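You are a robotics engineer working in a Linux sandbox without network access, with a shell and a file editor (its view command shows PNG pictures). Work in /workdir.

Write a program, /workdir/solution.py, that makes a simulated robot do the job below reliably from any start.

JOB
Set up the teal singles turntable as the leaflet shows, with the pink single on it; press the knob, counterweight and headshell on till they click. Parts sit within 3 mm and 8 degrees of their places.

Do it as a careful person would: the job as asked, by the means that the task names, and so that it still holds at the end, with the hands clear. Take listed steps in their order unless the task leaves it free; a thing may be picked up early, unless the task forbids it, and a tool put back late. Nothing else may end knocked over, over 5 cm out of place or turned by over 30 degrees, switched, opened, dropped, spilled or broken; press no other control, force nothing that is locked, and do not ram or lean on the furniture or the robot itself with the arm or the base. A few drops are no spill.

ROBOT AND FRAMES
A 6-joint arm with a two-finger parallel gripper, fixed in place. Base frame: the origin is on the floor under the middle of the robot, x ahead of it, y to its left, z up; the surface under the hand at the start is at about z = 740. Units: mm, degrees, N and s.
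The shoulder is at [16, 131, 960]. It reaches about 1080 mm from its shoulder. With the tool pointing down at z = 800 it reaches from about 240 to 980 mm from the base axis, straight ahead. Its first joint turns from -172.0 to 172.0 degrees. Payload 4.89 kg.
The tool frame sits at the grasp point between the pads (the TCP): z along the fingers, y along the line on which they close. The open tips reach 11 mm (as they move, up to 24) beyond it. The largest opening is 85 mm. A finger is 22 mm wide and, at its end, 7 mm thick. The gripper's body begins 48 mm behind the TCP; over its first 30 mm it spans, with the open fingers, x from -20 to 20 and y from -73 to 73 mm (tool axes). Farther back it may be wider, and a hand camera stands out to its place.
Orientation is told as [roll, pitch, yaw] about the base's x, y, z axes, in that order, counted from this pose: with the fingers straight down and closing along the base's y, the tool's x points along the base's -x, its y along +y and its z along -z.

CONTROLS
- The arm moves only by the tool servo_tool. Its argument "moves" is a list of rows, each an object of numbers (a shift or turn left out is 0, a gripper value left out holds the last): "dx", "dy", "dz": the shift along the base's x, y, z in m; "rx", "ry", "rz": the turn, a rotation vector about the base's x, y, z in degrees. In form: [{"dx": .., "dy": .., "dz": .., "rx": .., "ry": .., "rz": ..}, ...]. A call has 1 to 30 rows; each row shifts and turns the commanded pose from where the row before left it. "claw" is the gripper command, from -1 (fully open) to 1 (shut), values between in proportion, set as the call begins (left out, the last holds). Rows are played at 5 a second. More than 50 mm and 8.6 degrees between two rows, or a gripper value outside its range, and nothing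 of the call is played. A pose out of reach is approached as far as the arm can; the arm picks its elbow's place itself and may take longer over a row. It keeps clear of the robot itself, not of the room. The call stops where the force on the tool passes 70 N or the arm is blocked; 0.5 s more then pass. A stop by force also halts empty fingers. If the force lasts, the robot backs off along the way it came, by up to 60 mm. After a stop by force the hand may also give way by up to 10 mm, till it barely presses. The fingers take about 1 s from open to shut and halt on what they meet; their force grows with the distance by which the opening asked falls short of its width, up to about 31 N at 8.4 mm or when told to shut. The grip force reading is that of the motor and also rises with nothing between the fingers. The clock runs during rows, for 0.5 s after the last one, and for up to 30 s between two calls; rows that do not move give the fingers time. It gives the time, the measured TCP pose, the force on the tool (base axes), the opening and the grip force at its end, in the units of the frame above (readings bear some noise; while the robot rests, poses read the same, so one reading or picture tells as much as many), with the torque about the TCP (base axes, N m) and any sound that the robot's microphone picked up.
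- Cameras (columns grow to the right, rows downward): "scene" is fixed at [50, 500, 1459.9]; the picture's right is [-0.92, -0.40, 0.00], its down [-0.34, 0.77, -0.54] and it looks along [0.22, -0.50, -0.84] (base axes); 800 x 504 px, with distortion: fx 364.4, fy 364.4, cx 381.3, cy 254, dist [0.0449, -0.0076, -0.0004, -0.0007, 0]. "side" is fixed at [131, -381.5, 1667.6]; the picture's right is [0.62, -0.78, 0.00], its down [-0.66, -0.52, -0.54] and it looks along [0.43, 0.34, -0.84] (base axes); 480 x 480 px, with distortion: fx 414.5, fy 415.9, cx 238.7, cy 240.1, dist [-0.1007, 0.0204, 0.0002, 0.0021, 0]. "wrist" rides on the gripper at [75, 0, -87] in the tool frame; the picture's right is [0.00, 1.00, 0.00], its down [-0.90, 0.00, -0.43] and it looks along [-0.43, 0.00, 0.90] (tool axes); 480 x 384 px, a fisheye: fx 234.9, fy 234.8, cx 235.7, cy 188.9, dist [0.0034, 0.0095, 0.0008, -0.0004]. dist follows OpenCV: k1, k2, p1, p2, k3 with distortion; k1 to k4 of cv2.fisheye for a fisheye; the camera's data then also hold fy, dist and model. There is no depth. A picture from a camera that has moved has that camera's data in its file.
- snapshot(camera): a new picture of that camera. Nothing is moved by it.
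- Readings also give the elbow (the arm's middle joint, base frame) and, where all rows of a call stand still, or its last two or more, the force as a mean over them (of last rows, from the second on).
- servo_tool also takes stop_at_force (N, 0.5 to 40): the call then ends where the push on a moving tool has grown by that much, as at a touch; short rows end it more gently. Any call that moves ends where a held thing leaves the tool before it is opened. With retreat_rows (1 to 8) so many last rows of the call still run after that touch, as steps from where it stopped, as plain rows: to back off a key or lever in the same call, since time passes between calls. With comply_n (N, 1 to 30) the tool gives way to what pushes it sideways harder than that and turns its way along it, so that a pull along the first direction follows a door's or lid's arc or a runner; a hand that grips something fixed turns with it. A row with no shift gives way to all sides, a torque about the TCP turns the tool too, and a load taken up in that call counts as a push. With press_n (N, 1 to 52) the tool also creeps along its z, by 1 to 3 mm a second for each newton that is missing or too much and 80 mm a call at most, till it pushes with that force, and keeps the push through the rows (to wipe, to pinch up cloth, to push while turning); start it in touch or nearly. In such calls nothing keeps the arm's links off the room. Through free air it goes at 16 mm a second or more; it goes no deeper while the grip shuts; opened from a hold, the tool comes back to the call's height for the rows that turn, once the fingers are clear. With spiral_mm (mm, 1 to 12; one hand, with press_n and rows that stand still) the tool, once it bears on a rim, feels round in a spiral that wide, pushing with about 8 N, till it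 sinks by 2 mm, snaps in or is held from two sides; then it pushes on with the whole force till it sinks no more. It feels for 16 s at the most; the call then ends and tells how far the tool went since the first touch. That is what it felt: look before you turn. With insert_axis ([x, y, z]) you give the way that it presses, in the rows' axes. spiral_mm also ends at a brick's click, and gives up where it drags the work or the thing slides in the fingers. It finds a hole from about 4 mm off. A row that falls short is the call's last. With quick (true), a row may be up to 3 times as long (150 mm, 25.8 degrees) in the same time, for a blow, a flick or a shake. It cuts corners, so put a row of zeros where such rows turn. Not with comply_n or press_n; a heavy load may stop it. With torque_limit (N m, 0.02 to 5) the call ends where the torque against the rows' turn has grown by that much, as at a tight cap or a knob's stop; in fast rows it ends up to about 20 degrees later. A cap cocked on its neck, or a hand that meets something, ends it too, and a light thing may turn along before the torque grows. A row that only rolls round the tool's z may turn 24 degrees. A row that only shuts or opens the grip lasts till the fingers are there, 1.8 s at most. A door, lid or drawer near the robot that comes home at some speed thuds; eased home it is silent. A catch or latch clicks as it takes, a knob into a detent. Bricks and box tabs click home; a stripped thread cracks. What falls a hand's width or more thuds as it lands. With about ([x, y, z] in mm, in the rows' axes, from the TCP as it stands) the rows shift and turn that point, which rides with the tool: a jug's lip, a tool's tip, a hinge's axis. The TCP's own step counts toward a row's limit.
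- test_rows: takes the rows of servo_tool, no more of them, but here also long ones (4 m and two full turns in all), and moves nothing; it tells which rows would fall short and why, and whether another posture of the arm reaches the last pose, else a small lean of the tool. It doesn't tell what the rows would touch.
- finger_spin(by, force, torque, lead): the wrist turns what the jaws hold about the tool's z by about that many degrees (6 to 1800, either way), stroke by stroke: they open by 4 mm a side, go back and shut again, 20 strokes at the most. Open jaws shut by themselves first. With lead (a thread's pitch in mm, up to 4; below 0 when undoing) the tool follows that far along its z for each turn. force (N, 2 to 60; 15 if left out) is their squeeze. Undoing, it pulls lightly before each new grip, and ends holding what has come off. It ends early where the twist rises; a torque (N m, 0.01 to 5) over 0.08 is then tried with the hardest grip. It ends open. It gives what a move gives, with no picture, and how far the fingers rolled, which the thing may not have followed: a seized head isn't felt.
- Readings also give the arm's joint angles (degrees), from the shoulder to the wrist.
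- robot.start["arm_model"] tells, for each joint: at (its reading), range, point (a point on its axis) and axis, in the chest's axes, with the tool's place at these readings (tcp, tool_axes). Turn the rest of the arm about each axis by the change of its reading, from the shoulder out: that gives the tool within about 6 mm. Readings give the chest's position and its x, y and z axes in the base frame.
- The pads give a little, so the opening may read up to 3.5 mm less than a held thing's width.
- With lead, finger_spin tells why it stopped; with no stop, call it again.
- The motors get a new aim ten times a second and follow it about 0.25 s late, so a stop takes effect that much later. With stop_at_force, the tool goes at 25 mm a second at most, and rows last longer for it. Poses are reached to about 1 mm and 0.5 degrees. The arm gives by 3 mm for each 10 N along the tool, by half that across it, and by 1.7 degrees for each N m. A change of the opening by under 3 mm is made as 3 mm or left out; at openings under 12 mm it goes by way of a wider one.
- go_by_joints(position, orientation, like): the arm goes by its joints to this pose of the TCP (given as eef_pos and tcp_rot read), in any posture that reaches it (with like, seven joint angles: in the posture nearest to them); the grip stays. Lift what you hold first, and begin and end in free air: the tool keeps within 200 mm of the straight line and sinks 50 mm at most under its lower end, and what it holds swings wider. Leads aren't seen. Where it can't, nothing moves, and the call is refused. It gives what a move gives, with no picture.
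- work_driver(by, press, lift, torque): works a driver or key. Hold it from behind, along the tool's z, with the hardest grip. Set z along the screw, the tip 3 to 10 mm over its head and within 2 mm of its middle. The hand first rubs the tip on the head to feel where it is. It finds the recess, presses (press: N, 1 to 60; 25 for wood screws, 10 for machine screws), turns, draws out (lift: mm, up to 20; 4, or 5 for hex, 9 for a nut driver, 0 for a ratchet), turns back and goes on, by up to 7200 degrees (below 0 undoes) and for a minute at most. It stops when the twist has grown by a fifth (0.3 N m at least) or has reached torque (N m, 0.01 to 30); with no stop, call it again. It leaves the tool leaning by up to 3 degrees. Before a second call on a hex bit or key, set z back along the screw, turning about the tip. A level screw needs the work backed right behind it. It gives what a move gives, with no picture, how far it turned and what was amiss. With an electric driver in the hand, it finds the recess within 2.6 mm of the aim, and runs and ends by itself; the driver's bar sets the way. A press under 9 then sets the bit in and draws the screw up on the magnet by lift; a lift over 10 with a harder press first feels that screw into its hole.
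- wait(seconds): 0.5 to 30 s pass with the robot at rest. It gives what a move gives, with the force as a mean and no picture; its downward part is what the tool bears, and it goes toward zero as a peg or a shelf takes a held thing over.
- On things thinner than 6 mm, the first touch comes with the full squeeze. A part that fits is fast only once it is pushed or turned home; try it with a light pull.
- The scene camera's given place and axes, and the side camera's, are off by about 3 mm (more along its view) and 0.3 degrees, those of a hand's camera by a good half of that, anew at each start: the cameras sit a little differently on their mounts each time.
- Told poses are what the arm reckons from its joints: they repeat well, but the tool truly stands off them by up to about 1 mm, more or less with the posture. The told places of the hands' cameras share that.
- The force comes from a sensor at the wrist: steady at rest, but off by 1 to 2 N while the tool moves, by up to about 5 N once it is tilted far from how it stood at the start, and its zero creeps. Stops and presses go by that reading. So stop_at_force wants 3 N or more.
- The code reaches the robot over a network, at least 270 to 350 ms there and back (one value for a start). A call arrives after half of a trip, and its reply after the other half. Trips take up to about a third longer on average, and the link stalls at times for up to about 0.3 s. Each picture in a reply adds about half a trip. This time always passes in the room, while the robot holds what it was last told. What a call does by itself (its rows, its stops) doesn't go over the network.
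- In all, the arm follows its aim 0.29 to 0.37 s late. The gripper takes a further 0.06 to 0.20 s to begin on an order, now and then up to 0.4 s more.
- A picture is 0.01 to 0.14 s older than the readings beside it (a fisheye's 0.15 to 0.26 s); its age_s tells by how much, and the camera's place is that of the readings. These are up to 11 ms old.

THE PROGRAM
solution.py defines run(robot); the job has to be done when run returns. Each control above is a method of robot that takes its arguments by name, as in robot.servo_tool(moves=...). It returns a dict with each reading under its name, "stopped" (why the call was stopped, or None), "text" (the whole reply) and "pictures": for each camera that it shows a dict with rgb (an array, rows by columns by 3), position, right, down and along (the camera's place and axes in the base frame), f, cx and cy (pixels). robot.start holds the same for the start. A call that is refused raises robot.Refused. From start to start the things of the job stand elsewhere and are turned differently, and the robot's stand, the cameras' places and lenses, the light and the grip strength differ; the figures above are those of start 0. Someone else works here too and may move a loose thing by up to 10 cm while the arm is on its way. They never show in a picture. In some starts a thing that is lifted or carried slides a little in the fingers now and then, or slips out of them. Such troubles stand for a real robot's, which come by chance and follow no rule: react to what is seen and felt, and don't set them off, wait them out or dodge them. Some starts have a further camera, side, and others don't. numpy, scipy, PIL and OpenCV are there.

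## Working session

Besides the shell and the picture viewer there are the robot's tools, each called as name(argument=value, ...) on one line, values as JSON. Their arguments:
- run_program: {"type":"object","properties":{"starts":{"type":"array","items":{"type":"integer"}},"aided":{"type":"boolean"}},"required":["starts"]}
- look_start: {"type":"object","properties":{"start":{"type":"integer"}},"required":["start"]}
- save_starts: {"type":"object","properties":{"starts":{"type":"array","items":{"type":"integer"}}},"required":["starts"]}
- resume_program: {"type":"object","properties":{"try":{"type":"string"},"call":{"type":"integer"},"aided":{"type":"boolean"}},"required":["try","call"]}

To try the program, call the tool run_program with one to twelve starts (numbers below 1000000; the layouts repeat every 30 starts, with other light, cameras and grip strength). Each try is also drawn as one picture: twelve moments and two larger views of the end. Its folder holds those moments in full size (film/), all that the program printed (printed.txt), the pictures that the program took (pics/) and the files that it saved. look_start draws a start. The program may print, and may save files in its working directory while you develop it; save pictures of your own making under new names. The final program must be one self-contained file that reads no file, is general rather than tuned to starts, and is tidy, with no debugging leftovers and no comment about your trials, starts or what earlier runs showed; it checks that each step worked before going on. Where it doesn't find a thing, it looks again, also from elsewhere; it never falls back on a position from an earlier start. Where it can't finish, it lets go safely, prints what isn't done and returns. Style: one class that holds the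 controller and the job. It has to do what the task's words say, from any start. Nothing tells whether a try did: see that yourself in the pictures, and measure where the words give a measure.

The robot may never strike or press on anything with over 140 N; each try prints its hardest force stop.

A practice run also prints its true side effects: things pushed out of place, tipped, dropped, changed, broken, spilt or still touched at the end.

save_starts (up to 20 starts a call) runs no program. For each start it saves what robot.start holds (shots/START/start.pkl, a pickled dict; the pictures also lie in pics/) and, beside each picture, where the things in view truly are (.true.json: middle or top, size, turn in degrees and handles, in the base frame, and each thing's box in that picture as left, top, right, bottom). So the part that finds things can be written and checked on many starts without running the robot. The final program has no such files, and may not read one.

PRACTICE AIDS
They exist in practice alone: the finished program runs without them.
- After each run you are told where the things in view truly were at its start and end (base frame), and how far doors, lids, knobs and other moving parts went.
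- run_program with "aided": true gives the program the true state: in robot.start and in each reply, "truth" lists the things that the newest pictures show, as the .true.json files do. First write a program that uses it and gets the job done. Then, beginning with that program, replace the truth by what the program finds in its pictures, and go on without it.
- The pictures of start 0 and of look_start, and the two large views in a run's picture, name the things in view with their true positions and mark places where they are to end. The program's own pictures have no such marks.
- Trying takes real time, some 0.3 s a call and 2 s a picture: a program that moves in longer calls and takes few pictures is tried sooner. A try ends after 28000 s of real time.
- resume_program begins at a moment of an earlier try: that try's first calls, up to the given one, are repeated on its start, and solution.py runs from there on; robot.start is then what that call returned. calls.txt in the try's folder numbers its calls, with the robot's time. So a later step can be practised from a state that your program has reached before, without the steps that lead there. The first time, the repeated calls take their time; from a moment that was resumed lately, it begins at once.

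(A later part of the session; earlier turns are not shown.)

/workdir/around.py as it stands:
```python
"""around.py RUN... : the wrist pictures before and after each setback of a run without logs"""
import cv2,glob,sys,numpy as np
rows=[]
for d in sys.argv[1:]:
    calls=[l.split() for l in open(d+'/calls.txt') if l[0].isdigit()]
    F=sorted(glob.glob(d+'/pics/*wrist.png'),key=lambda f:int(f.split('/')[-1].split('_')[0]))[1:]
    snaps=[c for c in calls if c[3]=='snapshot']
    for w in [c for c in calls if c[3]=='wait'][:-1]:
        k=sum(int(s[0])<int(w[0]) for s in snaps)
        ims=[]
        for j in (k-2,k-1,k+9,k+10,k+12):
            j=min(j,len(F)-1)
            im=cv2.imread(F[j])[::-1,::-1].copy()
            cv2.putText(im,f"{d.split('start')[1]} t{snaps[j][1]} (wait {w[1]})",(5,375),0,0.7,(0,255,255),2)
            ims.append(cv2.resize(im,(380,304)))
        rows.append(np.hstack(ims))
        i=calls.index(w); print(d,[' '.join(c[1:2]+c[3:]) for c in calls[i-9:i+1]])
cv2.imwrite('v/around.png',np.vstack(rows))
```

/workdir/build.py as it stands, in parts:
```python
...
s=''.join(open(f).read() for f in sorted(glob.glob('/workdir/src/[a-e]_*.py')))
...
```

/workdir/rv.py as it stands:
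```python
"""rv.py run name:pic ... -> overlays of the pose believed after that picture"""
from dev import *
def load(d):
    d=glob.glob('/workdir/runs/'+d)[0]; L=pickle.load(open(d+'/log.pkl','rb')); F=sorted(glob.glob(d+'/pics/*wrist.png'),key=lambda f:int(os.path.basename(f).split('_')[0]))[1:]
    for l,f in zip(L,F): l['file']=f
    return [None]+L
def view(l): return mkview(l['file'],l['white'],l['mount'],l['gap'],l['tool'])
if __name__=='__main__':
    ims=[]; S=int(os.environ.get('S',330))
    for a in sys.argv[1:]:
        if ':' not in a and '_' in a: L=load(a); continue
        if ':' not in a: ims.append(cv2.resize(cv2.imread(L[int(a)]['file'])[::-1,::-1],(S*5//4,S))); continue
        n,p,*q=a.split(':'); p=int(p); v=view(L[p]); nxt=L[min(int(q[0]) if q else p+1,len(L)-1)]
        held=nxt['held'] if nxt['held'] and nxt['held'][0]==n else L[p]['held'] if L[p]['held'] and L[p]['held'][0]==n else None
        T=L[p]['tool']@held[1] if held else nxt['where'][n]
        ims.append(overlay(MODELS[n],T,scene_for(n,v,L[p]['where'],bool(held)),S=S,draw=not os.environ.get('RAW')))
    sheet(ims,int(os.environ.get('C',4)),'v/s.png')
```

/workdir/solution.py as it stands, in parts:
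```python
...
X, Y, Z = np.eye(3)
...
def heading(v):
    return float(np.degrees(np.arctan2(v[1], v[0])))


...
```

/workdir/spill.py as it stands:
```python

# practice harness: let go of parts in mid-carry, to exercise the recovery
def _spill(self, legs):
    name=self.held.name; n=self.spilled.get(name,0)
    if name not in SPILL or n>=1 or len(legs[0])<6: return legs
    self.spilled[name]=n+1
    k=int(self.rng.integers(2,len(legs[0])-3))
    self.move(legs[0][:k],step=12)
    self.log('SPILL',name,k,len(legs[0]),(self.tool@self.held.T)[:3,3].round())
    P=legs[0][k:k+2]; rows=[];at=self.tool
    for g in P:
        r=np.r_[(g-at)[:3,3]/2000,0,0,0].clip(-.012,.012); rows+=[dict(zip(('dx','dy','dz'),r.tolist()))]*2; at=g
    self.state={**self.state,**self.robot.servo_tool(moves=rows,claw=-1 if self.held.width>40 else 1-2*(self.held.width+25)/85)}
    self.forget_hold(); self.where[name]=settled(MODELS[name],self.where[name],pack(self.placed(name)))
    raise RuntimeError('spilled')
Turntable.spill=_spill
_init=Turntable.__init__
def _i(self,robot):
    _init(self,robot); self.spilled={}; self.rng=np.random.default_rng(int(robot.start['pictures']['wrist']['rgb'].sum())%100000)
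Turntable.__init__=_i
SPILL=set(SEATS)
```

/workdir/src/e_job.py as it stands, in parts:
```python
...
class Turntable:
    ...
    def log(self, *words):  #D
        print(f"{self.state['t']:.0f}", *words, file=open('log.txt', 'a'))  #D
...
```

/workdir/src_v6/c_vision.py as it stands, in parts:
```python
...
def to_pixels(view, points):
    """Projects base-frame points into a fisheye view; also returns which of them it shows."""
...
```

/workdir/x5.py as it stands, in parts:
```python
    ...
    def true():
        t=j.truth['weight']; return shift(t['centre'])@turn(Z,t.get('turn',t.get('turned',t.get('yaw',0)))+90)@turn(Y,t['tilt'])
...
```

View /workdir/v/around.png

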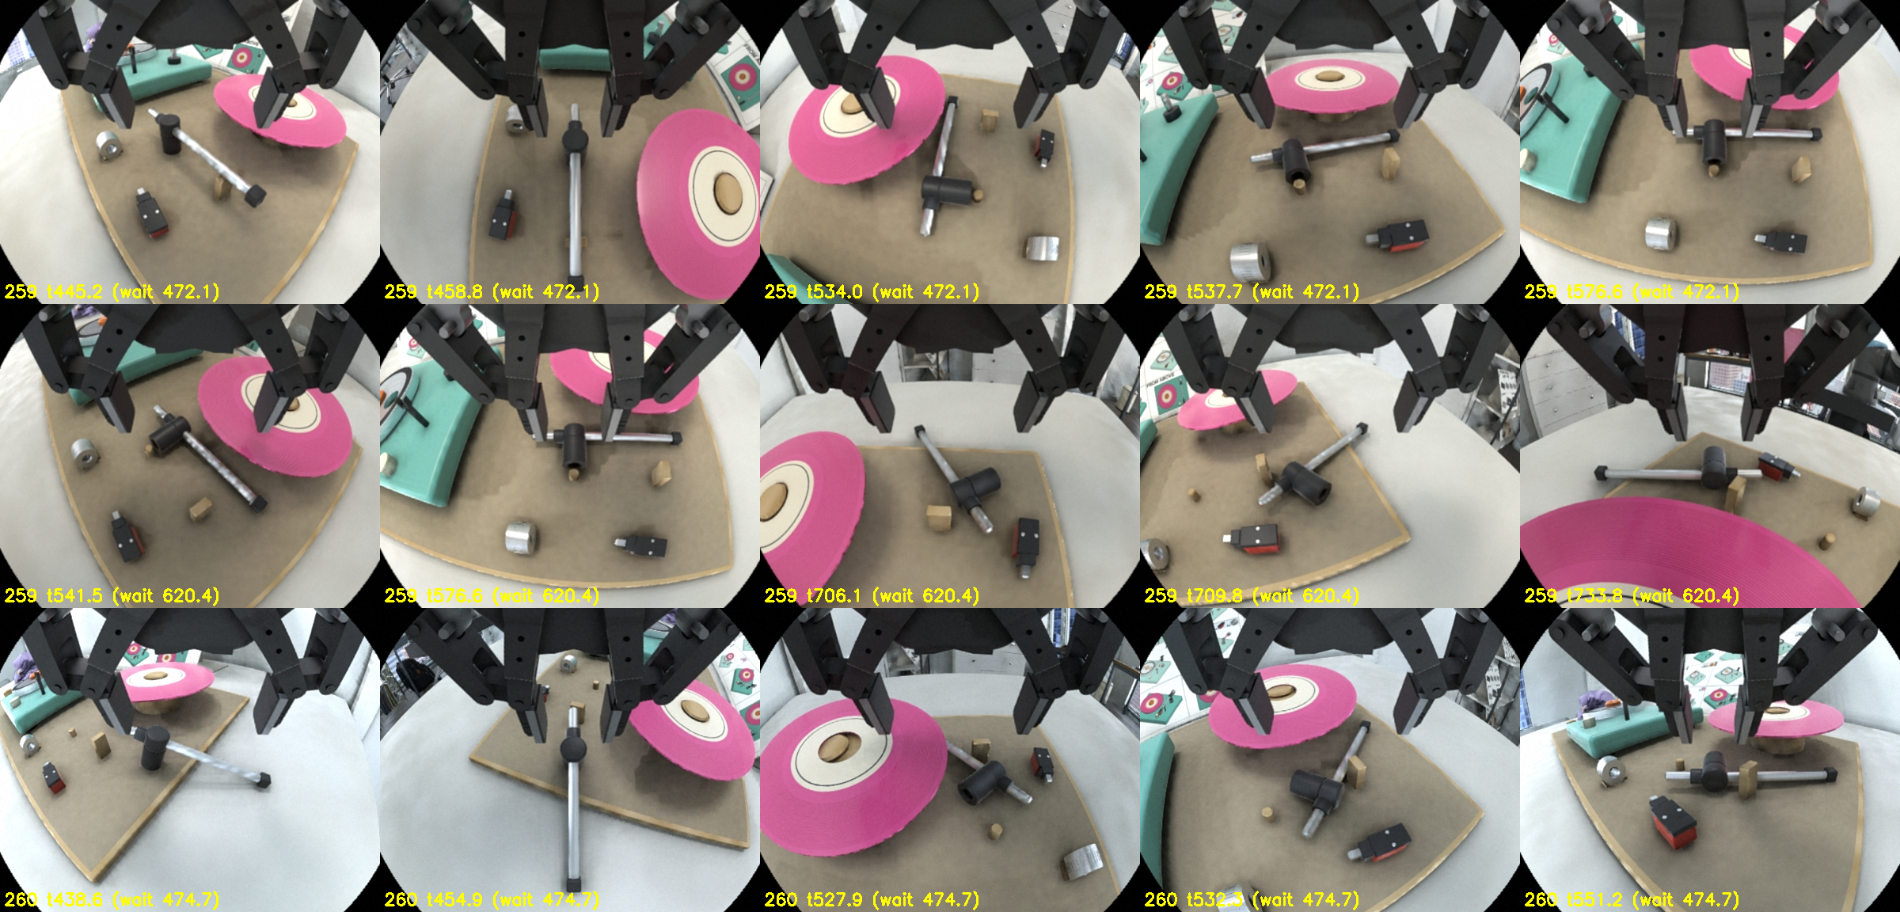

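run_program(starts=[30000,41011,52022,63003,74014,85025,96006,107017,118028,129009,140020,151001])

```text
start 30000: the program ran to its end; ended at 785 s after 321 calls; force stops 0; side effects: none; picture: runs/036_start30000/film.png
truly, at the start (base frame, mm): singles turntable middle [718.0, 38.0, 794.0], turned -5.0 degrees; spindle hub middle [625.0, 405.0, 782.0], turned -90.0 degrees; drive wheel middle [618.0, 463.0, 755.0], turned -141.0 degrees; small platter middle [770.0, 335.0, 758.0], turned -82.0 degrees; centre adapter middle [572.0, 212.0, 756.0], turned -32.0 degrees; pink vinyl single middle [772.0, -250.0, 796.0], turned -90.0 degrees; short tonearm middle [609.0, -393.0, 752.0], turned 98.0 degrees; red headshell middle [580.0, -254.0, 758.0], turned -10.0 degrees; tonearm counterweight middle [582.0, -155.0, 763.0], turned 0.0 degrees; cream speed knob middle [511.0, -304.0, 748.0], turned -46.0 degrees
truly, at the end (base frame, mm): singles turntable middle [718.0, 38.0, 794.0], turned -5.0 degrees; spindle hub middle [678.0, 42.0, 796.0], turned -118.0 degrees; drive wheel middle [683.0, 96.0, 795.0], turned -138.0 degrees; small platter middle [679.0, 42.0, 802.0], turned -5.0 degrees; centre adapter middle [678.0, 41.0, 816.0], turned -37.0 degrees; pink vinyl single middle [678.0, 41.0, 811.0], turned -60.0 degrees; short tonearm middle [813.0, 38.0, 822.0], turned -5.0 degrees; red headshell middle [805.0, -50.0, 829.0], turned -5.0 degrees; tonearm counterweight middle [819.0, 109.0, 833.0], turned -176.0 degrees; cream speed knob middle [769.0, -53.0, 798.0], turned -21.0 degrees; beige felt board middle [710.0, 50.0, 770.0], turned -90.0 degrees; turntable leaflet middle [1007.0, 25.0, 873.0], turned -93.0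 degrees

start 41011: the program ran to its end; ended at 795 s after 319 calls; force stops 0; side effects: none; picture: runs/036_start41011/film.png
truly, at the start (base frame, mm): singles turntable middle [753.0, 47.0, 794.0], turned 177.0 degrees; spindle hub middle [696.0, 545.0, 763.0], turned -15.0 degrees; drive wheel middle [560.0, 343.0, 745.0], turned -80.0 degrees; small platter middle [820.0, 385.0, 758.0], turned -82.0 degrees; centre adapter middle [586.0, 208.0, 755.0], turned 58.0 degrees; pink vinyl single middle [822.0, -200.0, 796.0], turned -90.0 degrees; short tonearm middle [678.0, -154.0, 762.0], turned -177.0 degrees; red headshell middle [630.0, -204.0, 758.0], turned -10.0 degrees; tonearm counterweight middle [632.0, -105.0, 763.0], turned 0.0 degrees; cream speed knob middle [692.0, -281.0, 758.0], turned 41.0 degrees
truly, at the end (base frame, mm): singles turntable middle [753.0, 47.0, 794.0], turned 177.0 degrees; spindle hub middle [793.0, 45.0, 796.0], turned -83.0 degrees; drive wheel middle [790.0, -10.0, 795.0], turned -48.0 degrees; small platter middle [793.0, 46.0, 802.0], turned -3.0 degrees; centre adapter middle [793.0, 45.0, 816.0], turned 51.0 degrees; pink vinyl single middle [793.0, 45.0, 811.0], turned -70.0 degrees; short tonearm middle [658.0, 44.0, 822.0], turned 178.0 degrees; red headshell middle [661.0, 133.0, 829.0], turned 178.0 degrees; tonearm counterweight middle [655.0, -27.0, 833.0], turned -2.0 degrees; cream speed knob middle [699.0, 136.0, 798.0], turned 83.0 degrees; beige felt board middle [760.0, 100.0, 770.0], turned -90.0 degrees; turntable leaflet middle [1059.0, 118.0, 873.0], turned -89.0 degrees

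start 52022: the program ran to its end; ended at 775 s after 322 calls; force stops 0; side effects: none; picture: runs/036_start52022/film.png
truly, at the start (base frame, mm): singles turntable middle [840.0, 50.0, 794.0], turned -90.0 degrees; spindle hub middle [775.0, 405.0, 782.0], turned -90.0 degrees; drive wheel middle [719.0, 322.0, 755.0], turned -175.0 degrees; small platter middle [920.0, 335.0, 758.0], turned -82.0 degrees; centre adapter middle [747.0, 246.0, 756.0], turned -112.0 degrees; pink vinyl single middle [922.0, -250.0, 796.0], turned -90.0 degrees; short tonearm middle [730.0, -393.0, 759.0], turned 15.0 degrees; red headshell middle [730.0, -254.0, 758.0], turned -10.0 degrees; tonearm counterweight middle [732.0, -155.0, 763.0], turned 0.0 degrees; cream speed knob middle [677.0, -185.0, 748.0], turned 140.0 degrees
truly, at the end (base frame, mm): singles turntable middle [840.0, 50.0, 794.0], turned -90.0 degrees; spindle hub middle [840.0, 90.0, 796.0], turned -111.0 degrees; drive wheel middle [895.0, 90.0, 795.0], turned 155.0 degrees; small platter middle [840.0, 90.0, 802.0], turned -90.0 degrees; centre adapter middle [840.0, 90.0, 816.0], turned -126.0 degrees; pink vinyl single middle [839.0, 90.0, 811.0], turned -80.0 degrees; short tonearm middle [848.0, -45.0, 822.0], turned -89.0 degrees; red headshell middle [759.0, -46.0, 829.0], turned -89.0 degrees; tonearm counterweight middle [919.0, -45.0, 833.0], turned 91.0 degrees; cream speed knob middle [754.0, -8.0, 798.0], turned 140.0 degrees; beige felt board middle [860.0, 50.0, 770.0], turned -90.0 degrees; turntable leaflet middle [1161.0, 49.0, 873.0], turned -89.0 degrees

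start 63003: the program ran to its end; ended at 814 s after 345 calls; force stops 0; side effects: none; picture: runs/036_start63003/film.png
truly, at the start (base frame, mm): singles turntable middle [738.0, -84.0, 794.0], turned 91.0 degrees; spindle hub middle [675.0, 305.0, 782.0], turned -90.0 degrees; drive wheel middle [570.0, 214.0, 745.0], turned -174.0 degrees; small platter middle [820.0, 235.0, 758.0], turned -82.0 degrees; centre adapter middle [646.0, 180.0, 756.0], turned -179.0 degrees; pink vinyl single middle [822.0, -350.0, 796.0], turned -90.0 degrees; short tonearm middle [692.0, -337.0, 770.0], turned 0.0 degrees; red headshell middle [630.0, -354.0, 758.0], turned -10.0 degrees; tonearm counterweight middle [632.0, -255.0, 763.0], turned 0.0 degrees; cream speed knob middle [566.0, -322.0, 748.0], turned 94.0 degrees
truly, at the end (base frame, mm): singles turntable middle [738.0, -84.0, 794.0], turned 91.0 degrees; spindle hub middle [739.0, -124.0, 796.0], turned -130.0 degrees; drive wheel middle [684.0, -125.0, 795.0], turned 170.0 degrees; small platter middle [738.0, -124.0, 802.0], turned -89.0 degrees; centre adapter middle [738.0, -125.0, 816.0], turned 137.0 degrees; pink vinyl single middle [738.0, -125.0, 811.0], turned -79.0 degrees; short tonearm middle [729.0, 11.0, 822.0], turned 90.0 degrees; red headshell middle [818.0, 12.0, 829.0], turned 90.0 degrees; tonearm counterweight middle [658.0, 10.0, 833.0], turned -89.0 degrees; cream speed knob middle [823.0, -25.0, 798.0], turned 111.0 degrees; beige felt board middle [760.0, -50.0, 770.0], turned -90.0 degrees; turntable leaflet middle [1053.0, -48.0, 873.0], turned -88.0 degrees

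start 74014: the program ran to its end; ended at 805 s after 326 calls; force stops 0; side effects: none; picture: runs/036_start74014/film.png
truly, at the start (base frame, mm): singles turntable middle [773.0, 78.0, 794.0], turned 95.0 degrees; spindle hub middle [671.0, 451.0, 778.0], turned -149.0 degrees; drive wheel middle [665.0, 330.0, 755.0], turned -90.0 degrees; small platter middle [820.0, 335.0, 758.0], turned -82.0 degrees; centre adapter middle [597.0, 280.0, 756.0], turned -32.0 degrees; pink vinyl single middle [822.0, -250.0, 796.0], turned -90.0 degrees; short tonearm middle [692.0, -237.0, 770.0], turned 0.0 degrees; red headshell middle [630.0, -254.0, 758.0], turned -10.0 degrees; tonearm counterweight middle [632.0, -155.0, 763.0], turned 0.0 degrees; cream speed knob middle [684.0, -352.0, 758.0], turned -16.0 degrees
truly, at the end (base frame, mm): singles turntable middle [773.0, 78.0, 794.0], turned 95.0 degrees; spindle hub middle [777.0, 38.0, 796.0], turned -171.0 degrees; drive wheel middle [722.0, 33.0, 795.0], turned -112.0 degrees; small platter middle [778.0, 38.0, 802.0], turned -84.0 degrees; centre adapter middle [777.0, 38.0, 816.0], turned -42.0 degrees; pink vinyl single middle [776.0, 38.0, 811.0], turned -90.0 degrees; short tonearm middle [756.0, 172.0, 822.0], turned 95.0 degrees; red headshell middle [844.0, 179.0, 829.0], turned 95.0 degrees; tonearm counterweight middle [685.0, 166.0, 833.0], turned -85.0 degrees; cream speed knob middle [853.0, 144.0, 798.0], turned 19.0 degrees; beige felt board middle [760.0, 50.0, 770.0], turned -90.0 degrees; turntable leaflet middle [1056.0, 65.0, 873.0], turned -92.0 degrees

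start 85025: the program ran to its end; ended at 782 s after 327 calls; force stops 0; side effects: none; picture: runs/036_start85025/film.png
truly, at the start (base frame, mm): singles turntable middle [742.0, 24.0, 794.0], turned -98.0 degrees; spindle hub middle [622.0, 495.0, 763.0], turned 4.0 degrees; drive wheel middle [544.0, 414.0, 755.0], turned -34.0 degrees; small platter middle [770.0, 335.0, 758.0], turned -82.0 degrees; centre adapter middle [529.0, 66.0, 753.0], turned -43.0 degrees; pink vinyl single middle [772.0, -250.0, 796.0], turned -90.0 degrees; short tonearm middle [652.0, -300.0, 762.0], turned 156.0 degrees; red headshell middle [580.0, -254.0, 758.0], turned -10.0 degrees; tonearm counterweight middle [582.0, -155.0, 763.0], turned 0.0 degrees; cream speed knob middle [515.0, -184.0, 748.0], turned -121.0 degrees
truly, at the end (base frame, mm): singles turntable middle [742.0, 24.0, 794.0], turned -98.0 degrees; spindle hub middle [748.0, 64.0, 796.0], turned -57.0 degrees; drive wheel middle [802.0, 56.0, 795.0], turned -87.0 degrees; small platter middle [748.0, 64.0, 802.0], turned -98.0 degrees; centre adapter middle [747.0, 64.0, 816.0], turned -33.0 degrees; pink vinyl single middle [747.0, 64.0, 811.0], turned -100.0 degrees; short tonearm middle [736.0, -71.0, 822.0], turned -98.0 degrees; red headshell middle [649.0, -60.0, 829.0], turned -98.0 degrees; tonearm counterweight middle [807.0, -81.0, 833.0], turned 83.0 degrees; cream speed knob middle [649.0, -22.0, 798.0], turned -112.0 degrees; beige felt board middle [710.0, 50.0, 770.0], turned -90.0 degrees; turntable leaflet middle [1012.0, -50.0, 873.0], turned -89.0 degrees

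start 96006: the program ran to its end; ended at 876 s after 366 calls; force stops 0; side effects: none; picture: runs/036_start96006/film.png
truly, at the start (base frame, mm): singles turntable middle [740.0, 52.0, 794.0], turned -90.0 degrees; spindle hub middle [684.0, 452.0, 771.0], turned -78.0 degrees; drive wheel middle [613.0, 431.0, 755.0], turned 47.0 degrees; small platter middle [819.0, 337.0, 758.0], turned -82.0 degrees; centre adapter middle [617.0, 244.0, 756.0], turned 36.0 degrees; pink vinyl single middle [822.0, -248.0, 796.0], turned -90.0 degrees; short tonearm middle [676.0, -201.0, 771.0], turned 5.0 degrees; red headshell middle [630.0, -252.0, 758.0], turned -10.0 degrees; tonearm counterweight middle [632.0, -153.0, 763.0], turned 0.0 degrees; cream speed knob middle [659.0, -360.0, 758.0], turned -55.0 degrees
truly, at the end (base frame, mm): singles turntable middle [740.0, 52.0, 794.0], turned -90.0 degrees; spindle hub middle [740.0, 92.0, 796.0], turned -148.0 degrees; drive wheel middle [795.0, 92.0, 795.0], turned 12.0 degrees; small platter middle [740.0, 93.0, 802.0], turned -90.0 degrees; centre adapter middle [740.0, 92.0, 816.0], turned 23.0 degrees; pink vinyl single middle [740.0, 92.0, 811.0], turned -70.0 degrees; short tonearm middle [748.0, -43.0, 822.0], turned -90.0 degrees; red headshell middle [659.0, -43.0, 829.0], turned -90.0 degrees; tonearm counterweight middle [819.0, -43.0, 833.0], turned 90.0 degrees; cream speed knob middle [654.0, -6.0, 798.0], turned -25.0 degrees; beige felt board middle [760.0, 52.0, 770.0], turned -90.0 degrees; turntable leaflet middle [1053.0, -15.0, 873.0], turned -91.0 degrees

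start 107017: the program ran to its end; ended at 781 s after 324 calls; force stops 0; side effects: none; picture: runs/036_start107017/film.png
truly, at the start (base frame, mm): singles turntable middle [824.0, -26.0, 794.0], turned 175.0 degrees; spindle hub middle [748.0, 428.0, 768.0], turned 133.0 degrees; drive wheel middle [664.0, 300.0, 755.0], turned 10.0 degrees; small platter middle [870.0, 285.0, 758.0], turned -82.0 degrees; centre adapter middle [626.0, 54.0, 752.0], turned 138.0 degrees; pink vinyl single middle [872.0, -300.0, 796.0], turned -90.0 degrees; short tonearm middle [742.0, -287.0, 770.0], turned 0.0 degrees; red headshell middle [680.0, -304.0, 758.0], turned -10.0 degrees; tonearm counterweight middle [682.0, -205.0, 763.0], turned 0.0 degrees; cream speed knob middle [721.0, -456.0, 748.0], turned -96.0 degrees; beige felt board middle [810.0, 0.0, 770.0], turned -90.0 degrees
truly, at the end (base frame, mm): singles turntable middle [824.0, -26.0, 794.0], turned 175.0 degrees; spindle hub middle [864.0, -29.0, 796.0], turned 97.0 degrees; drive wheel middle [859.0, -85.0, 795.0], turned -86.0 degrees; small platter middle [864.0, -29.0, 802.0], turned -5.0 degrees; centre adapter middle [864.0, -30.0, 816.0], turned 135.0 degrees; pink vinyl single middle [864.0, -30.0, 811.0], turned -60.0 degrees; short tonearm middle [728.0, -25.0, 822.0], turned 175.0 degrees; red headshell middle [735.0, 63.0, 829.0], turned 175.0 degrees; tonearm counterweight middle [723.0, -96.0, 833.0], turned -4.0 degrees; cream speed knob middle [774.0, 65.0, 798.0], turned -56.0 degrees; beige felt board middle [810.0, 0.0, 770.0], turned -90.0 degrees; turntable leaflet middle [1107.0, -10.0, 873.0], turned -88.0 degrees

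start 118028: the program ran to its end; ended at 825 s after 335 calls; force stops 0; side effects: none; picture: runs/036_start118028/film.png
truly, at the start (base frame, mm): singles turntable middle [713.0, 132.0, 794.0], turned 89.0 degrees; spindle hub middle [624.0, 524.0, 768.0], turned -133.0 degrees; drive wheel middle [572.0, 422.0, 755.0], turned 48.0 degrees; small platter middle [770.0, 382.0, 758.0], turned -82.0 degrees; centre adapter middle [550.0, 160.0, 756.0], turned -171.0 degrees; pink vinyl single middle [769.0, -203.0, 796.0], turned -90.0 degrees; short tonearm middle [644.0, -352.0, 749.0], turned 0.0 degrees; red headshell middle [577.0, -206.0, 758.0], turned -10.0 degrees; tonearm counterweight middle [580.0, -107.0, 763.0], turned 0.0 degrees; cream speed knob middle [624.0, -142.0, 758.0], turned -48.0 degrees
truly, at the end (base frame, mm): singles turntable middle [713.0, 132.0, 794.0], turned 89.0 degrees; spindle hub middle [713.0, 92.0, 796.0], turned -163.0 degrees; drive wheel middle [658.0, 93.0, 795.0], turned 31.0 degrees; small platter middle [713.0, 92.0, 802.0], turned -91.0 degrees; centre adapter middle [713.0, 92.0, 816.0], turned -172.0 degrees; pink vinyl single middle [713.0, 92.0, 811.0], turned -80.0 degrees; short tonearm middle [707.0, 227.0, 822.0], turned 89.0 degrees; red headshell middle [795.0, 226.0, 829.0], turned 89.0 degrees; tonearm counterweight middle [635.0, 228.0, 833.0], turned -91.0 degrees; cream speed knob middle [800.0, 189.0, 798.0], turned -19.0 degrees; beige felt board middle [709.0, 97.0, 770.0], turned -90.0 degrees; turntable leaflet middle [999.0, 34.0, 873.0], turned -89.0 degrees

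start 129009: the program ran to its end; ended at 779 s after 324 calls; force stops 0; side effects: none; picture: runs/036_start129009/film.png
truly, at the start (base frame, mm): singles turntable middle [740.0, -50.0, 794.0], turned -90.0 degrees; spindle hub middle [675.0, 305.0, 782.0], turned -90.0 degrees; drive wheel middle [641.0, 358.0, 755.0], turned -179.0 degrees; small platter middle [820.0, 235.0, 758.0], turned -82.0 degrees; centre adapter middle [583.0, 160.0, 754.0], turned 126.0 degrees; pink vinyl single middle [822.0, -350.0, 796.0], turned -90.0 degrees; short tonearm middle [692.0, -337.0, 770.0], turned 0.0 degrees; red headshell middle [630.0, -354.0, 758.0], turned -10.0 degrees; tonearm counterweight middle [632.0, -255.0, 763.0], turned 0.0 degrees; cream speed knob middle [709.0, -493.0, 748.0], turned 42.0 degrees
truly, at the end (base frame, mm): singles turntable middle [740.0, -50.0, 794.0], turned -90.0 degrees; spindle hub middle [740.0, -10.0, 796.0], turned -108.0 degrees; drive wheel middle [795.0, -10.0, 795.0], turned -167.0 degrees; small platter middle [740.0, -10.0, 802.0], turned -90.0 degrees; centre adapter middle [740.0, -10.0, 816.0], turned 128.0 degrees; pink vinyl single middle [740.0, -10.0, 811.0], turned -90.0 degrees; short tonearm middle [748.0, -145.0, 822.0], turned -90.0 degrees; red headshell middle [659.0, -146.0, 829.0], turned -90.0 degrees; tonearm counterweight middle [819.0, -145.0, 833.0], turned -90.0 degrees; cream speed knob middle [654.0, -108.0, 798.0], turned 102.0 degrees; beige felt board middle [760.0, -50.0, 770.0], turned -90.0 degrees; turntable leaflet middle [1045.0, -73.0, 873.0], turned -90.0 degrees

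start 140020: the program ran to its end; ended at 911 s after 366 calls; force stops 0; side effects: none; picture: runs/036_start140020/film.png
truly, at the start (base frame, mm): singles turntable middle [770.0, -13.0, 794.0], turned 102.0 degrees; spindle hub middle [675.0, 355.0, 782.0], turned -90.0 degrees; drive wheel middle [643.0, 419.0, 755.0], turned -46.0 degrees; small platter middle [820.0, 285.0, 758.0], turned -82.0 degrees; centre adapter middle [601.0, 182.0, 756.0], turned -169.0 degrees; pink vinyl single middle [822.0, -300.0, 796.0], turned -90.0 degrees; short tonearm middle [683.0, -455.0, 749.0], turned -17.0 degrees; red headshell middle [630.0, -304.0, 758.0], turned -10.0 degrees; tonearm counterweight middle [632.0, -205.0, 763.0], turned 0.0 degrees; cream speed knob middle [581.0, -378.0, 753.0], turned 52.0 degrees; beige felt board middle [760.0, 0.0, 770.0], turned -90.0 degrees
truly, at the end (base frame, mm): singles turntable middle [770.0, -13.0, 794.0], turned 102.0 degrees; spindle hub middle [778.0, -52.0, 796.0], turned -125.0 degrees; drive wheel middle [724.0, -63.0, 795.0], turned -78.0 degrees; small platter middle [778.0, -52.0, 802.0], turned -76.0 degrees; centre adapter middle [777.0, -52.0, 816.0], turned 158.0 degrees; pink vinyl single middle [778.0, -52.0, 811.0], turned -70.0 degrees; short tonearm middle [743.0, 79.0, 822.0], turned 102.0 degrees; red headshell middle [829.0, 97.0, 829.0], turned 102.0 degrees; tonearm counterweight middle [673.0, 64.0, 833.0], turned 102.0 degrees; cream speed knob middle [842.0, 62.0, 798.0], turned 42.0 degrees; beige felt board middle [760.0, 0.0, 770.0], turned -90.0 degrees; turntable leaflet middle [1066.0, -46.0, 873.0], turned -90.0 degrees

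start 151001: the program ran to its end; ended at 852 s after 353 calls; force stops 0; side effects: none; picture: runs/036_start151001/film.png
truly, at the start (base frame, mm): singles turntable middle [640.0, -50.0, 794.0], turned -90.0 degrees; spindle hub middle [586.0, 354.0, 771.0], turned -16.0 degrees; drive wheel middle [513.0, 305.0, 755.0], turned 26.0 degrees; small platter middle [720.0, 235.0, 758.0], turned -82.0 degrees; centre adapter middle [535.0, 150.0, 756.0], turned -16.0 degrees; pink vinyl single middle [722.0, -350.0, 796.0], turned -90.0 degrees; short tonearm middle [580.0, -341.0, 764.0], turned 171.0 degrees; red headshell middle [530.0, -354.0, 758.0], turned -10.0 degrees; tonearm counterweight middle [532.0, -255.0, 763.0], turned 0.0 degrees; cream speed knob middle [465.0, -282.0, 748.0], turned -93.0 degrees; beige felt board middle [660.0, -50.0, 770.0], turned -90.0 degrees; turntable leaflet middle [958.0, -37.0, 873.0], turned -92.0 degrees
truly, at the end (base frame, mm): singles turntable middle [640.0, -50.0, 794.0], turned -90.0 degrees; spindle hub middle [640.0, -10.0, 796.0], turned -97.0 degrees; drive wheel middle [695.0, -10.0, 795.0], turned -4.0 degrees; small platter middle [640.0, -10.0, 802.0], turned -90.0 degrees; centre adapter middle [641.0, -10.0, 816.0], turned -30.0 degrees; pink vinyl single middle [641.0, -10.0, 811.0], turned 100.0 degrees; short tonearm middle [648.0, -145.0, 822.0], turned -90.0 degrees; red headshell middle [559.0, -144.0, 829.0], turned -90.0 degrees; tonearm counterweight middle [719.0, -145.0, 833.0], turned 92.0 degrees; cream speed knob middle [554.0, -108.0, 798.0], turned -93.0 degrees; beige felt board middle [660.0, -50.0, 770.0], turned -90.0 degrees; turntable leaflet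 middle [958.0, -37.0, 873.0], turned -92.0 degrees
```

```bash
cd /workdir && python build.py >/dev/null; cat > t31.py <<'E'
import sys
from rv import *
for d in sys.argv[1:]:
    L=load(d)
    idx=[i for i in range(1,len(L)) if L[i]['held'] and L[i]['held'][0]=='weight']
    i=idx[-1]; l=L[i]
    j=idx[0]-1
    W0=L[j]['where']['weight']; tool0=L[j]['tool']
    # net turn of the hand from the pick to the place
    R=l['tool'][:3,:3]@tool0[:3,:3].T
    arm=l['where']['tonearm']
    print(d,len(idx),'pick tool z',tool0[:3,2].round(2),'place tool z',l['tool'][:3,2].round(2),'| x->',(R@X).round(2),'heading',round(heading(R@X)),'| y->',(R@Y@arm[:3,:3]).round(2),'arm yaw',round(heading(arm[:3,0])))
E
python t31.py 034_start236 034_start266 034_start253 034_start249 034_start250 034_start248 034_start252 034_start255; python build.py final; cmp solution.py final_035.py && echo same; grep -h "flip the weight" runs/0*/log.txt | wc -l; python - <<'E'
import json,glob
f=sorted(glob.glob('/workdir/shots/*/pics/*scene*.true.json'))[0]
for t in json.load(open(f)):
    if 'weight' in str(t): print(t)
E
```

```text
034_start236 1 pick tool z [-0.1   0.   -0.99] place tool z [-0.01 -0.01 -1.  ] | x-> [1.   0.03 0.09] heading 2 | y-> [ 0.01 -1.   -0.01] arm yaw -178
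034_start266 1 pick tool z [ 0.01  0.   -1.  ] place tool z [-0.  0. -1.] | x-> [ 1.    0.01 -0.01] heading 1 | y-> [-0.01 -1.    0.01] arm yaw -179
034_start253 1 pick tool z [ 0.01  0.   -1.  ] place tool z [-0.    0.01 -1.  ] | x-> [ 0.31 -0.95 -0.02] heading -72 | y-> [ 0.01 -1.    0.  ] arm yaw 107
034_start249 1 pick tool z [-0.    0.01 -1.  ] place tool z [ 0. -0. -1.] | x-> [-0.01  1.   -0.  ] heading 90 | y-> [ 0. -1. -0.] arm yaw -90
034_start250 1 pick tool z [ 0.    0.01 -1.  ] place tool z [-0.    0.01 -1.  ] | x-> [ 0.21 -0.98 -0.01] heading -78 | y-> [ 0.01 -1.   -0.01] arm yaw 101
034_start248 1 pick tool z [ 0.03  0.   -1.  ] place tool z [-0.   -0.01 -1.  ] | x-> [-0.   -1.   -0.02] heading -90 | y-> [ 0.01 -1.   -0.  ] arm yaw 89
034_start252 1 pick tool z [-0.    0.01 -1.  ] place tool z [ 0.01 -0.   -1.  ] | x-> [-0.01  1.   -0.  ] heading 91 | y-> [ 0.01 -1.   -0.01] arm yaw -90
034_start255 1 pick tool z [ 0.01 -0.   -1.  ] place tool z [ 0.   -0.01 -1.  ] | x-> [ 0.01  1.   -0.01] heading 89 | y-> [-0. -1.  0.] arm yaw -90
1961 lines
same
2
```

```bash
cd /workdir && python build.py >/dev/null; python - <<'E'
import pickle,glob,itertools
from dev import *
n=0
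for d in sorted(glob.glob('runs/*/log.pkl')):
    try: L=pickle.load(open(d,'rb'))
    except Exception as e: continue
    seq=[(i,l['truth']['weight'],'weight' in l.get('fitted',[]),bool(l.get('held') and l['held'][0]=='weight')) for i,l in enumerate(L) if isinstance(l,dict) and l.get('truth') and 'weight' in l['truth']]
    if not seq: continue
    if n==0: print(seq[0][1])
    n+=1
    key=lambda s:(round(s[1].get('turn',s[1].get('turned',s[1].get('yaw',0)))/6)*6,s[2],s[3])
    print(d[5:-8],[(k[0],'F' if k[1] else 'H' if k[2] else '',len(list(g))) for k,g in itertools.groupby(seq,key)][:12])
E
python build.py final; cmp solution.py final_035.py && echo same; grep -l "flip the weight" runs/0*/log.txt
```

```text
{'name': 'tonearm counterweight', 'centre': [582.0, -155.0, 763.0], 'size': [26.0, 26.0, 18.0], 'yaw': 0.0, 'tilt': 90, 'foot_top_z': [750.0, 776.0]}
009_start0 [(0, '', 3)]
009_start12 [(0, '', 3)]
010_start0 [(0, '', 30)]
010_start12 [(0, '', 40)]
011_start0 [(0, '', 64)]
011_start1 [(0, '', 45)]
011_start12 [(0, '', 39)]
012_start0 [(0, '', 62), (114, 'H', 1), (-114, '', 23)]
012_start1 [(0, '', 62), (-168, 'H', 1), (174, '', 11)]
012_start12 [(0, '', 58), (180, '', 7), (-90, 'H', 1), (-90, '', 26)]
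013_start1 [(0, '', 17), (-12, 'H', 1), (0, '', 3), (0, 'F', 16)]
016_start15 [(0, '', 74), (36, 'H', 1), (90, 'F', 12)]
017_start62 [(0, '', 83), (-102, 'H', 1), (-90, 'F', 12)]
017_start68 [(0, '', 70), (-72, 'H', 1), (-90, 'F', 15)]
017_start70 [(0, '', 84), (-78, 'H', 1), (-78, 'F', 15)]
017_start76 [(0, '', 83), (-102, 'H', 1), (-90, 'F', 12)]
017_start78 [(0, '', 104), (-48, 'H', 1), (-6, 'F', 21)]
017_start84 [(0, '', 83), (174, 'H', 1), (180, 'F', 12)]
017_start87 [(0, '', 77), (-30, 'H', 1), (-30, 'F', 12)]
017_start89 [(0, '', 228)]
018_start93 [(0, '', 213), (-6, '', 13), (180, 'H', 1), (-90, 'F', 29)]
019_start103 [(0, '', 264)]
019_start104 [(0, '', 171), (-150, '', 13), (-90, 'H', 1), (-90, 'F', 28)]
019_start107 [(0, '', 203), (90, 'H', 1), (90, 'F', 23)]
019_start110 [(0, '', 179)]
019_start111 [(0, '', 201)]
019_start113 [(0, '', 200)]
019_start116 [(0, '', 236)]
019_start118 [(0, '', 139), (-174, '', 99)]
019_start94 [(0, '', 243)]
019_start97 [(0, '', 214)]
020_start103 [(0, '', 427)]
020_start110 [(0, '', 172), (-48, '', 13), (-90, 'H', 1), (-90, '', 4), (90, 'H', 1), (90, 'F', 24)]
020_start111 [(0, '', 125), (-180, '', 50), (96, '', 101)]
020_start113 [(0, '', 169), (-36, '', 113)]
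020_start116 [(0, '', 160)]
020_start118 [(0, '', 449)]
020_start120 [(0, '', 204), (-138, '', 399)]
020_start125 [(0, '', 173), (-162, '', 13), (-96, 'H', 1), (-96, 'F', 109)]
020_start129 [(0, '', 168), (18, '', 13), (90, 'H', 1), (90, 'F', 29)]
020_start135 [(0, '', 225), (180, '', 39)]
020_start94 [(0, '', 440)]
020_start97 [(0, '', 176), (180, '', 13), (174, 'H', 1), (174, 'F', 28)]
022_start113 [(-36, '', 3)]
023_start113 [(-36, '', 106)]
024_start113 [(-36, '', 11), (-150, '', 4), (-84, 'H', 1), (90, 'H', 1), (90, 'F', 127)]
025_start0 [(0, '', 46)]
031_start0 [(0, '', 14), (-90, '', 9), (180, '', 9), (120, '', 9), (156, '', 8)]
031_start12 [(0, '', 14), (-120, '', 5), (144, '', 3)]
031_start15 [(0, '', 17), (-120, '', 9), (30, '', 9), (-30, '', 9), (48, '', 8)]
031_start18 [(0, '', 14), (90, '', 9), (-150, '', 9), (60, '', 9), (-54, '', 8)]
031_start2 [(0, '', 23), (120, '', 9), (-120, '', 9), (-48, '', 8)]
031_start203 [(0, '', 10), (12, '', 7), (-90, '', 9), (-60, '', 9), (-150, '', 9), (12, '', 8)]
031_start210 [(0, '', 14)]
031_start231 [(0, '', 23)]
031_start24 [(0, '', 26), (-180, '', 9), (60, '', 9), (114, '', 8)]
031_start6 [(0, '', 14), (-120, '', 9)]
031_start8 [(0, '', 14), (-60, '', 9), (120, '', 9), (90, '', 9), (-144, '', 8)]
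031_start9 [(0, '', 14), (-150, '', 18)]
1961 lines
same
runs/020_start110/log.txt
runs/024_start113/log.txt
```

```bash
cd /workdir && python build.py
```

```text
2015 lines
```

run_program(starts=[129009,268], aided=true)

```text
start 129009: the program ran to its end; ended at 778 s after 330 calls; force stops 0; side effects: none; picture: runs/037_start129009/film.png
truly, at the start (base frame, mm): singles turntable middle [740.0, -50.0, 794.0], turned -90.0 degrees; spindle hub middle [675.0, 305.0, 782.0], turned -90.0 degrees; drive wheel middle [641.0, 358.0, 755.0], turned -179.0 degrees; small platter middle [820.0, 235.0, 758.0], turned -82.0 degrees; centre adapter middle [583.0, 160.0, 754.0], turned 126.0 degrees; pink vinyl single middle [822.0, -350.0, 796.0], turned -90.0 degrees; short tonearm middle [692.0, -337.0, 770.0], turned 0.0 degrees; red headshell middle [630.0, -354.0, 758.0], turned -10.0 degrees; tonearm counterweight middle [632.0, -255.0, 763.0], turned 0.0 degrees; cream speed knob middle [709.0, -493.0, 748.0], turned 42.0 degrees
truly, at the end (base frame, mm): singles turntable middle [740.0, -50.0, 794.0], turned -90.0 degrees; spindle hub middle [740.0, -10.0, 796.0], turned -116.0 degrees; drive wheel middle [795.0, -10.0, 795.0], turned -164.0 degrees; small platter middle [741.0, -10.0, 802.0], turned -90.0 degrees; centre adapter middle [740.0, -10.0, 816.0], turned 128.0 degrees; pink vinyl single middle [740.0, -10.0, 811.0], turned -90.0 degrees; short tonearm middle [748.0, -145.0, 822.0], turned -89.0 degrees; red headshell middle [659.0, -146.0, 829.0], turned -89.0 degrees; tonearm counterweight middle [819.0, -145.0, 833.0], turned 91.0 degrees; cream speed knob middle [654.0, -108.0, 798.0], turned 102.0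 degrees; beige felt board middle [760.0, -50.0, 770.0], turned -90.0 degrees; turntable leaflet middle [1045.0, -73.0, 873.0], turned -90.0 degrees

start 268: the program ran to its end; ended at 808 s after 334 calls; force stops 0; side effects: none; picture: runs/037_start268/film.png
truly, at the start (base frame, mm): singles turntable middle [886.0, 43.0, 794.0], turned 84.0 degrees; spindle hub middle [809.0, 472.0, 768.0], turned 93.0 degrees; drive wheel middle [717.0, 358.0, 755.0], turned 173.0 degrees; small platter middle [913.0, 328.0, 758.0], turned -82.0 degrees; centre adapter middle [687.0, 88.0, 756.0], turned 33.0 degrees; pink vinyl single middle [910.0, -257.0, 796.0], turned -90.0 degrees; short tonearm middle [609.0, -378.0, 752.0], turned -69.0 degrees; red headshell middle [718.0, -260.0, 758.0], turned -10.0 degrees; tonearm counterweight middle [721.0, -161.0, 763.0], turned 0.0 degrees; cream speed knob middle [742.0, -392.0, 748.0], turned 159.0 degrees
truly, at the end (base frame, mm): singles turntable middle [886.0, 43.0, 794.0], turned 84.0 degrees; spindle hub middle [882.0, 3.0, 796.0], turned 57.0 degrees; drive wheel middle [827.0, 9.0, 795.0], turned 122.0 degrees; small platter middle [882.0, 3.0, 802.0], turned -96.0 degrees; centre adapter middle [881.0, 3.0, 816.0], turned 73.0 degrees; pink vinyl single middle [881.0, 3.0, 811.0], turned -70.0 degrees; short tonearm middle [888.0, 138.0, 822.0], turned 84.0 degrees; red headshell middle [975.0, 128.0, 829.0], turned 84.0 degrees; tonearm counterweight middle [817.0, 146.0, 833.0], turned -95.0 degrees; cream speed knob middle [977.0, 92.0, 798.0], turned -107.0 degrees; beige felt board middle [851.0, 43.0, 770.0], turned -90.0 degrees; turntable leaflet middle [1164.0,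 70.0, 873.0], turned -91.0 degrees
```

```bash
cd /workdir && grep -n -A14 "== weight" runs/034_start266/log.txt | cut -c1-150 | head -18; grep -n -A14 "== weight" runs/034_start236/log.txt | cut -c1-150 | head -18; cat > t32.py <<'E'
import sys
from rv import *
rows=[]
for d in sys.argv[1:]:
    L=load(d)
    i=[i for i in range(1,len(L)) if L[i]['held'] and L[i]['held'][0]=='weight'][-1]
    ims=[]
    for p in (i-4,i-3,i-2,i-1,i,i+1,i+2,i+3):
        l=L[p]; v=view(l)
        T=l['tool']@l['held'][1] if l['held'] else (L[i-1] if p<i else L[i+4])['where']['weight']
        c=to_pixels(v,T[:3,3][None])[0][0]
        im=cv2.imread(l['file'])
        k=v.rgb.shape[1]/im.shape[1] if hasattr(v,'rgb') else 1
        ims.append(cv2.resize(cv2.getRectSubPix(im,(80,80),(float(c[0]/k),float(c[1]/k)))[::-1,::-1],(220,220),interpolation=cv2.INTER_CUBIC))
    rows.append(np.hstack(ims))
cv2.imwrite('v/s.png',np.vstack(rows))
E
python t32.py 034_start236 034_start266 034_start253
```

```text
121:661 == weight [ 43.9  71.4 149.4] False
122-661 plan weight 0.7 w25.6 tilt 0
123-672   refit weight p74 by [-0.1  0.5 -0. ] [-0. -0. -0.] t0.29 e0.25 sh1.00
124-682   gap 26.0 for 25.6 force [-0.5, 0.9, 0.8]
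125-688   hold weight p75 by [ 0.  -0.1 -0.1] [-0.   0.6 -0. ] s0.41 t-0.51 e0.48 sh1.00 
126-688   loose weight p75 by [ 0.2 -0.1 -0.2] [-0.   1.1 -0. ] s0.41 t-0.52 e0.48 sh1.00 
127-688   confirm base p75 by [-0.1  0.7 -0.1] [-0.  0.  0.] e0.58 n319
128-688   refit tonearm p75 by [0.1 0.2 0. ] [-0.   0.   0.2] t0.35 e0.42 sh0.66
129-699     heard: snap 26.0
130-699   short -0.5 off [-0.5  0.5  0.7] [0.8, -4.1, 0.3]
131-719   confirm base p78 by [ 0.2 -0.7  0. ] [ 0.   0.  -0.2] e0.41 n2506
132-719   refit tonearm p78 by [ 0.   0.1 -0.3] [ 0.2 -0.1 -0.1] t0.30 e0.36 sh0.84
133-719   refit weight p78 by [-0.2 -0.2  0.3] [ 0.   0.  -0.1] t-0.14 e0.42 sh0.97
134-731   single p81 at [ 822.3 -350.5  795.5] tilt 0 s3.9 t0.85 e0.72 1.0/0.77 1.0/0.76 1.0/0.77 
135-731 == single [ -9.  327.2 -15.7] False
128:654 == weight [ 45.4  71.6 149.2] False
129-654 plan weight 0.7 w25.6 tilt 6
130-665   refit weight p75 by [0.1 0.3 0. ] [ 0. -0.  0.] t0.23 e0.32 sh1.00
131-676   gap 25.7 for 25.6 force [0.8, -0.8, 0.2]
132-682   hold weight p76 by [ 0.2 -0.2 -0.1] [-0.   0.4 -0. ] s0.47 t-0.52 e0.50 sh1.00 
133-682   loose weight p76 by [ 0.7 -0.2 -0.8] [-0.   0.5 -0. ] s0.48 t-0.53 e0.51 sh1.00 
134-682   confirm base p76 by [-0.3  0.4  0. ] [-0.  -0.  -0.1] e0.64 n369
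135-682   refit tonearm p76 by [-0.   0.1  0. ] [-0.  -0.   0.1] t0.41 e0.40 sh0.66
136-691     heard: snap 25.7
137-691   short -0.3 off [ 0.   0.3 -0. ] [0.6, -1.8, 0.5]
138-710   confirm base p79 by [ 0.3 -0.4  0. ] [ 0.   0.1 -0.2] e0.50 n2505
139-710   refit tonearm p79 by [ 0.1  0.3 -0.2] [ 0.2 -0.   0. ] t0.30 e0.41 sh0.85
140-710   refit weight p79 by [-0.1 -0.2  0.1] [-0.  -0.  -0.1] t-0.05 e0.50 sh0.97
141-722   single p82 at [ 822.  -349.7  795.8] tilt 0 s4.2 t0.87 e0.76 1.0/0.82 1.0/0.80 1.0/0.80 
142-722 == single [ -8.1 328.2 -15.5] False
```

View /workdir/v/s.png

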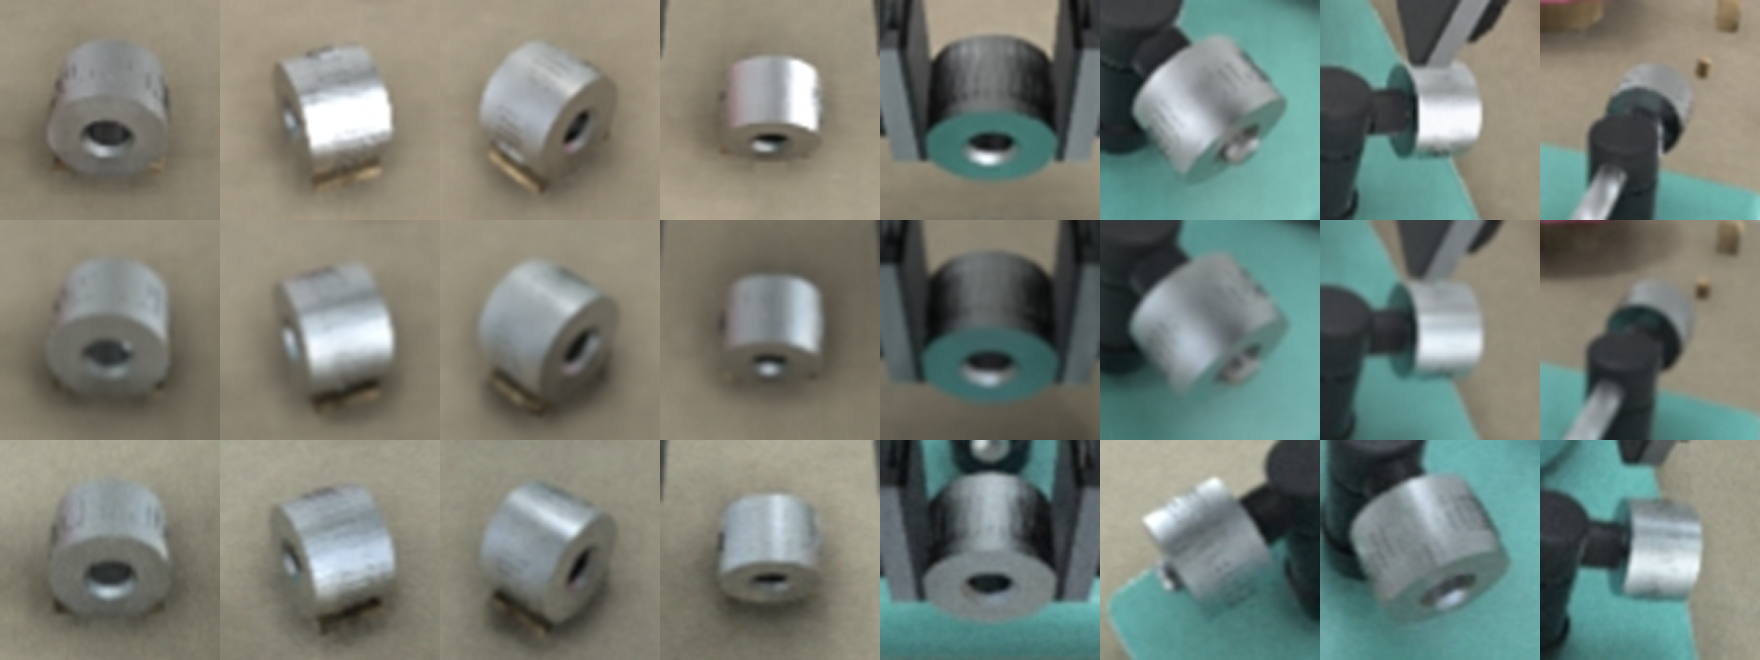

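```bash
cd /workdir && python build.py final && cmp solution.py final_035.py && echo same; cat runs/036_*/printed.txt | wc -c; for d in runs/036_*; do echo -n "$(basename $d): waits $(grep -c ' wait' $d/calls.txt); "; done; echo; python around.py $(for d in runs/036_*; do [ $(grep -c ' wait' $d/calls.txt) -gt 1 ] && echo $d; done) | cut -c1-260
```

```text
1961 lines
same
0
036_start107017: waits 1; 036_start118028: waits 1; 036_start129009: waits 1; 036_start140020: waits 2; 036_start151001: waits 2; 036_start30000: waits 1; 036_start41011: waits 1; 036_start52022: waits 1; 036_start63003: waits 1; 036_start74014: waits 1; 036_start85025: waits 1; 036_start96006: waits 2; 
runs/036_start140020 ['82.9 snapshot', '88.8 servo_tool', '90.6 servo_tool', '91.0 snapshot', '92.7 servo_tool', '95.5 servo_tool', '97.3 servo_tool', '98.9 servo_tool', '104.3 servo_tool', '106.7 wait']
runs/036_start151001 ['729.0 servo_tool', '730.4 servo_tool', '734.4 servo_tool', '735.8 servo_tool', '737.8 servo_tool', '740.0 servo_tool', '742.2 servo_tool', '743.5 servo_tool', '746.8 servo_tool', '749.0 wait']
runs/036_start96006 ['99.4 snapshot', '101.1 servo_tool', '104.0 servo_tool', '105.4 servo_tool', '106.9 servo_tool', '108.3 servo_tool', '110.1 servo_tool', '111.7 servo_tool', '115.7 servo_tool', '118.2 wait']
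```

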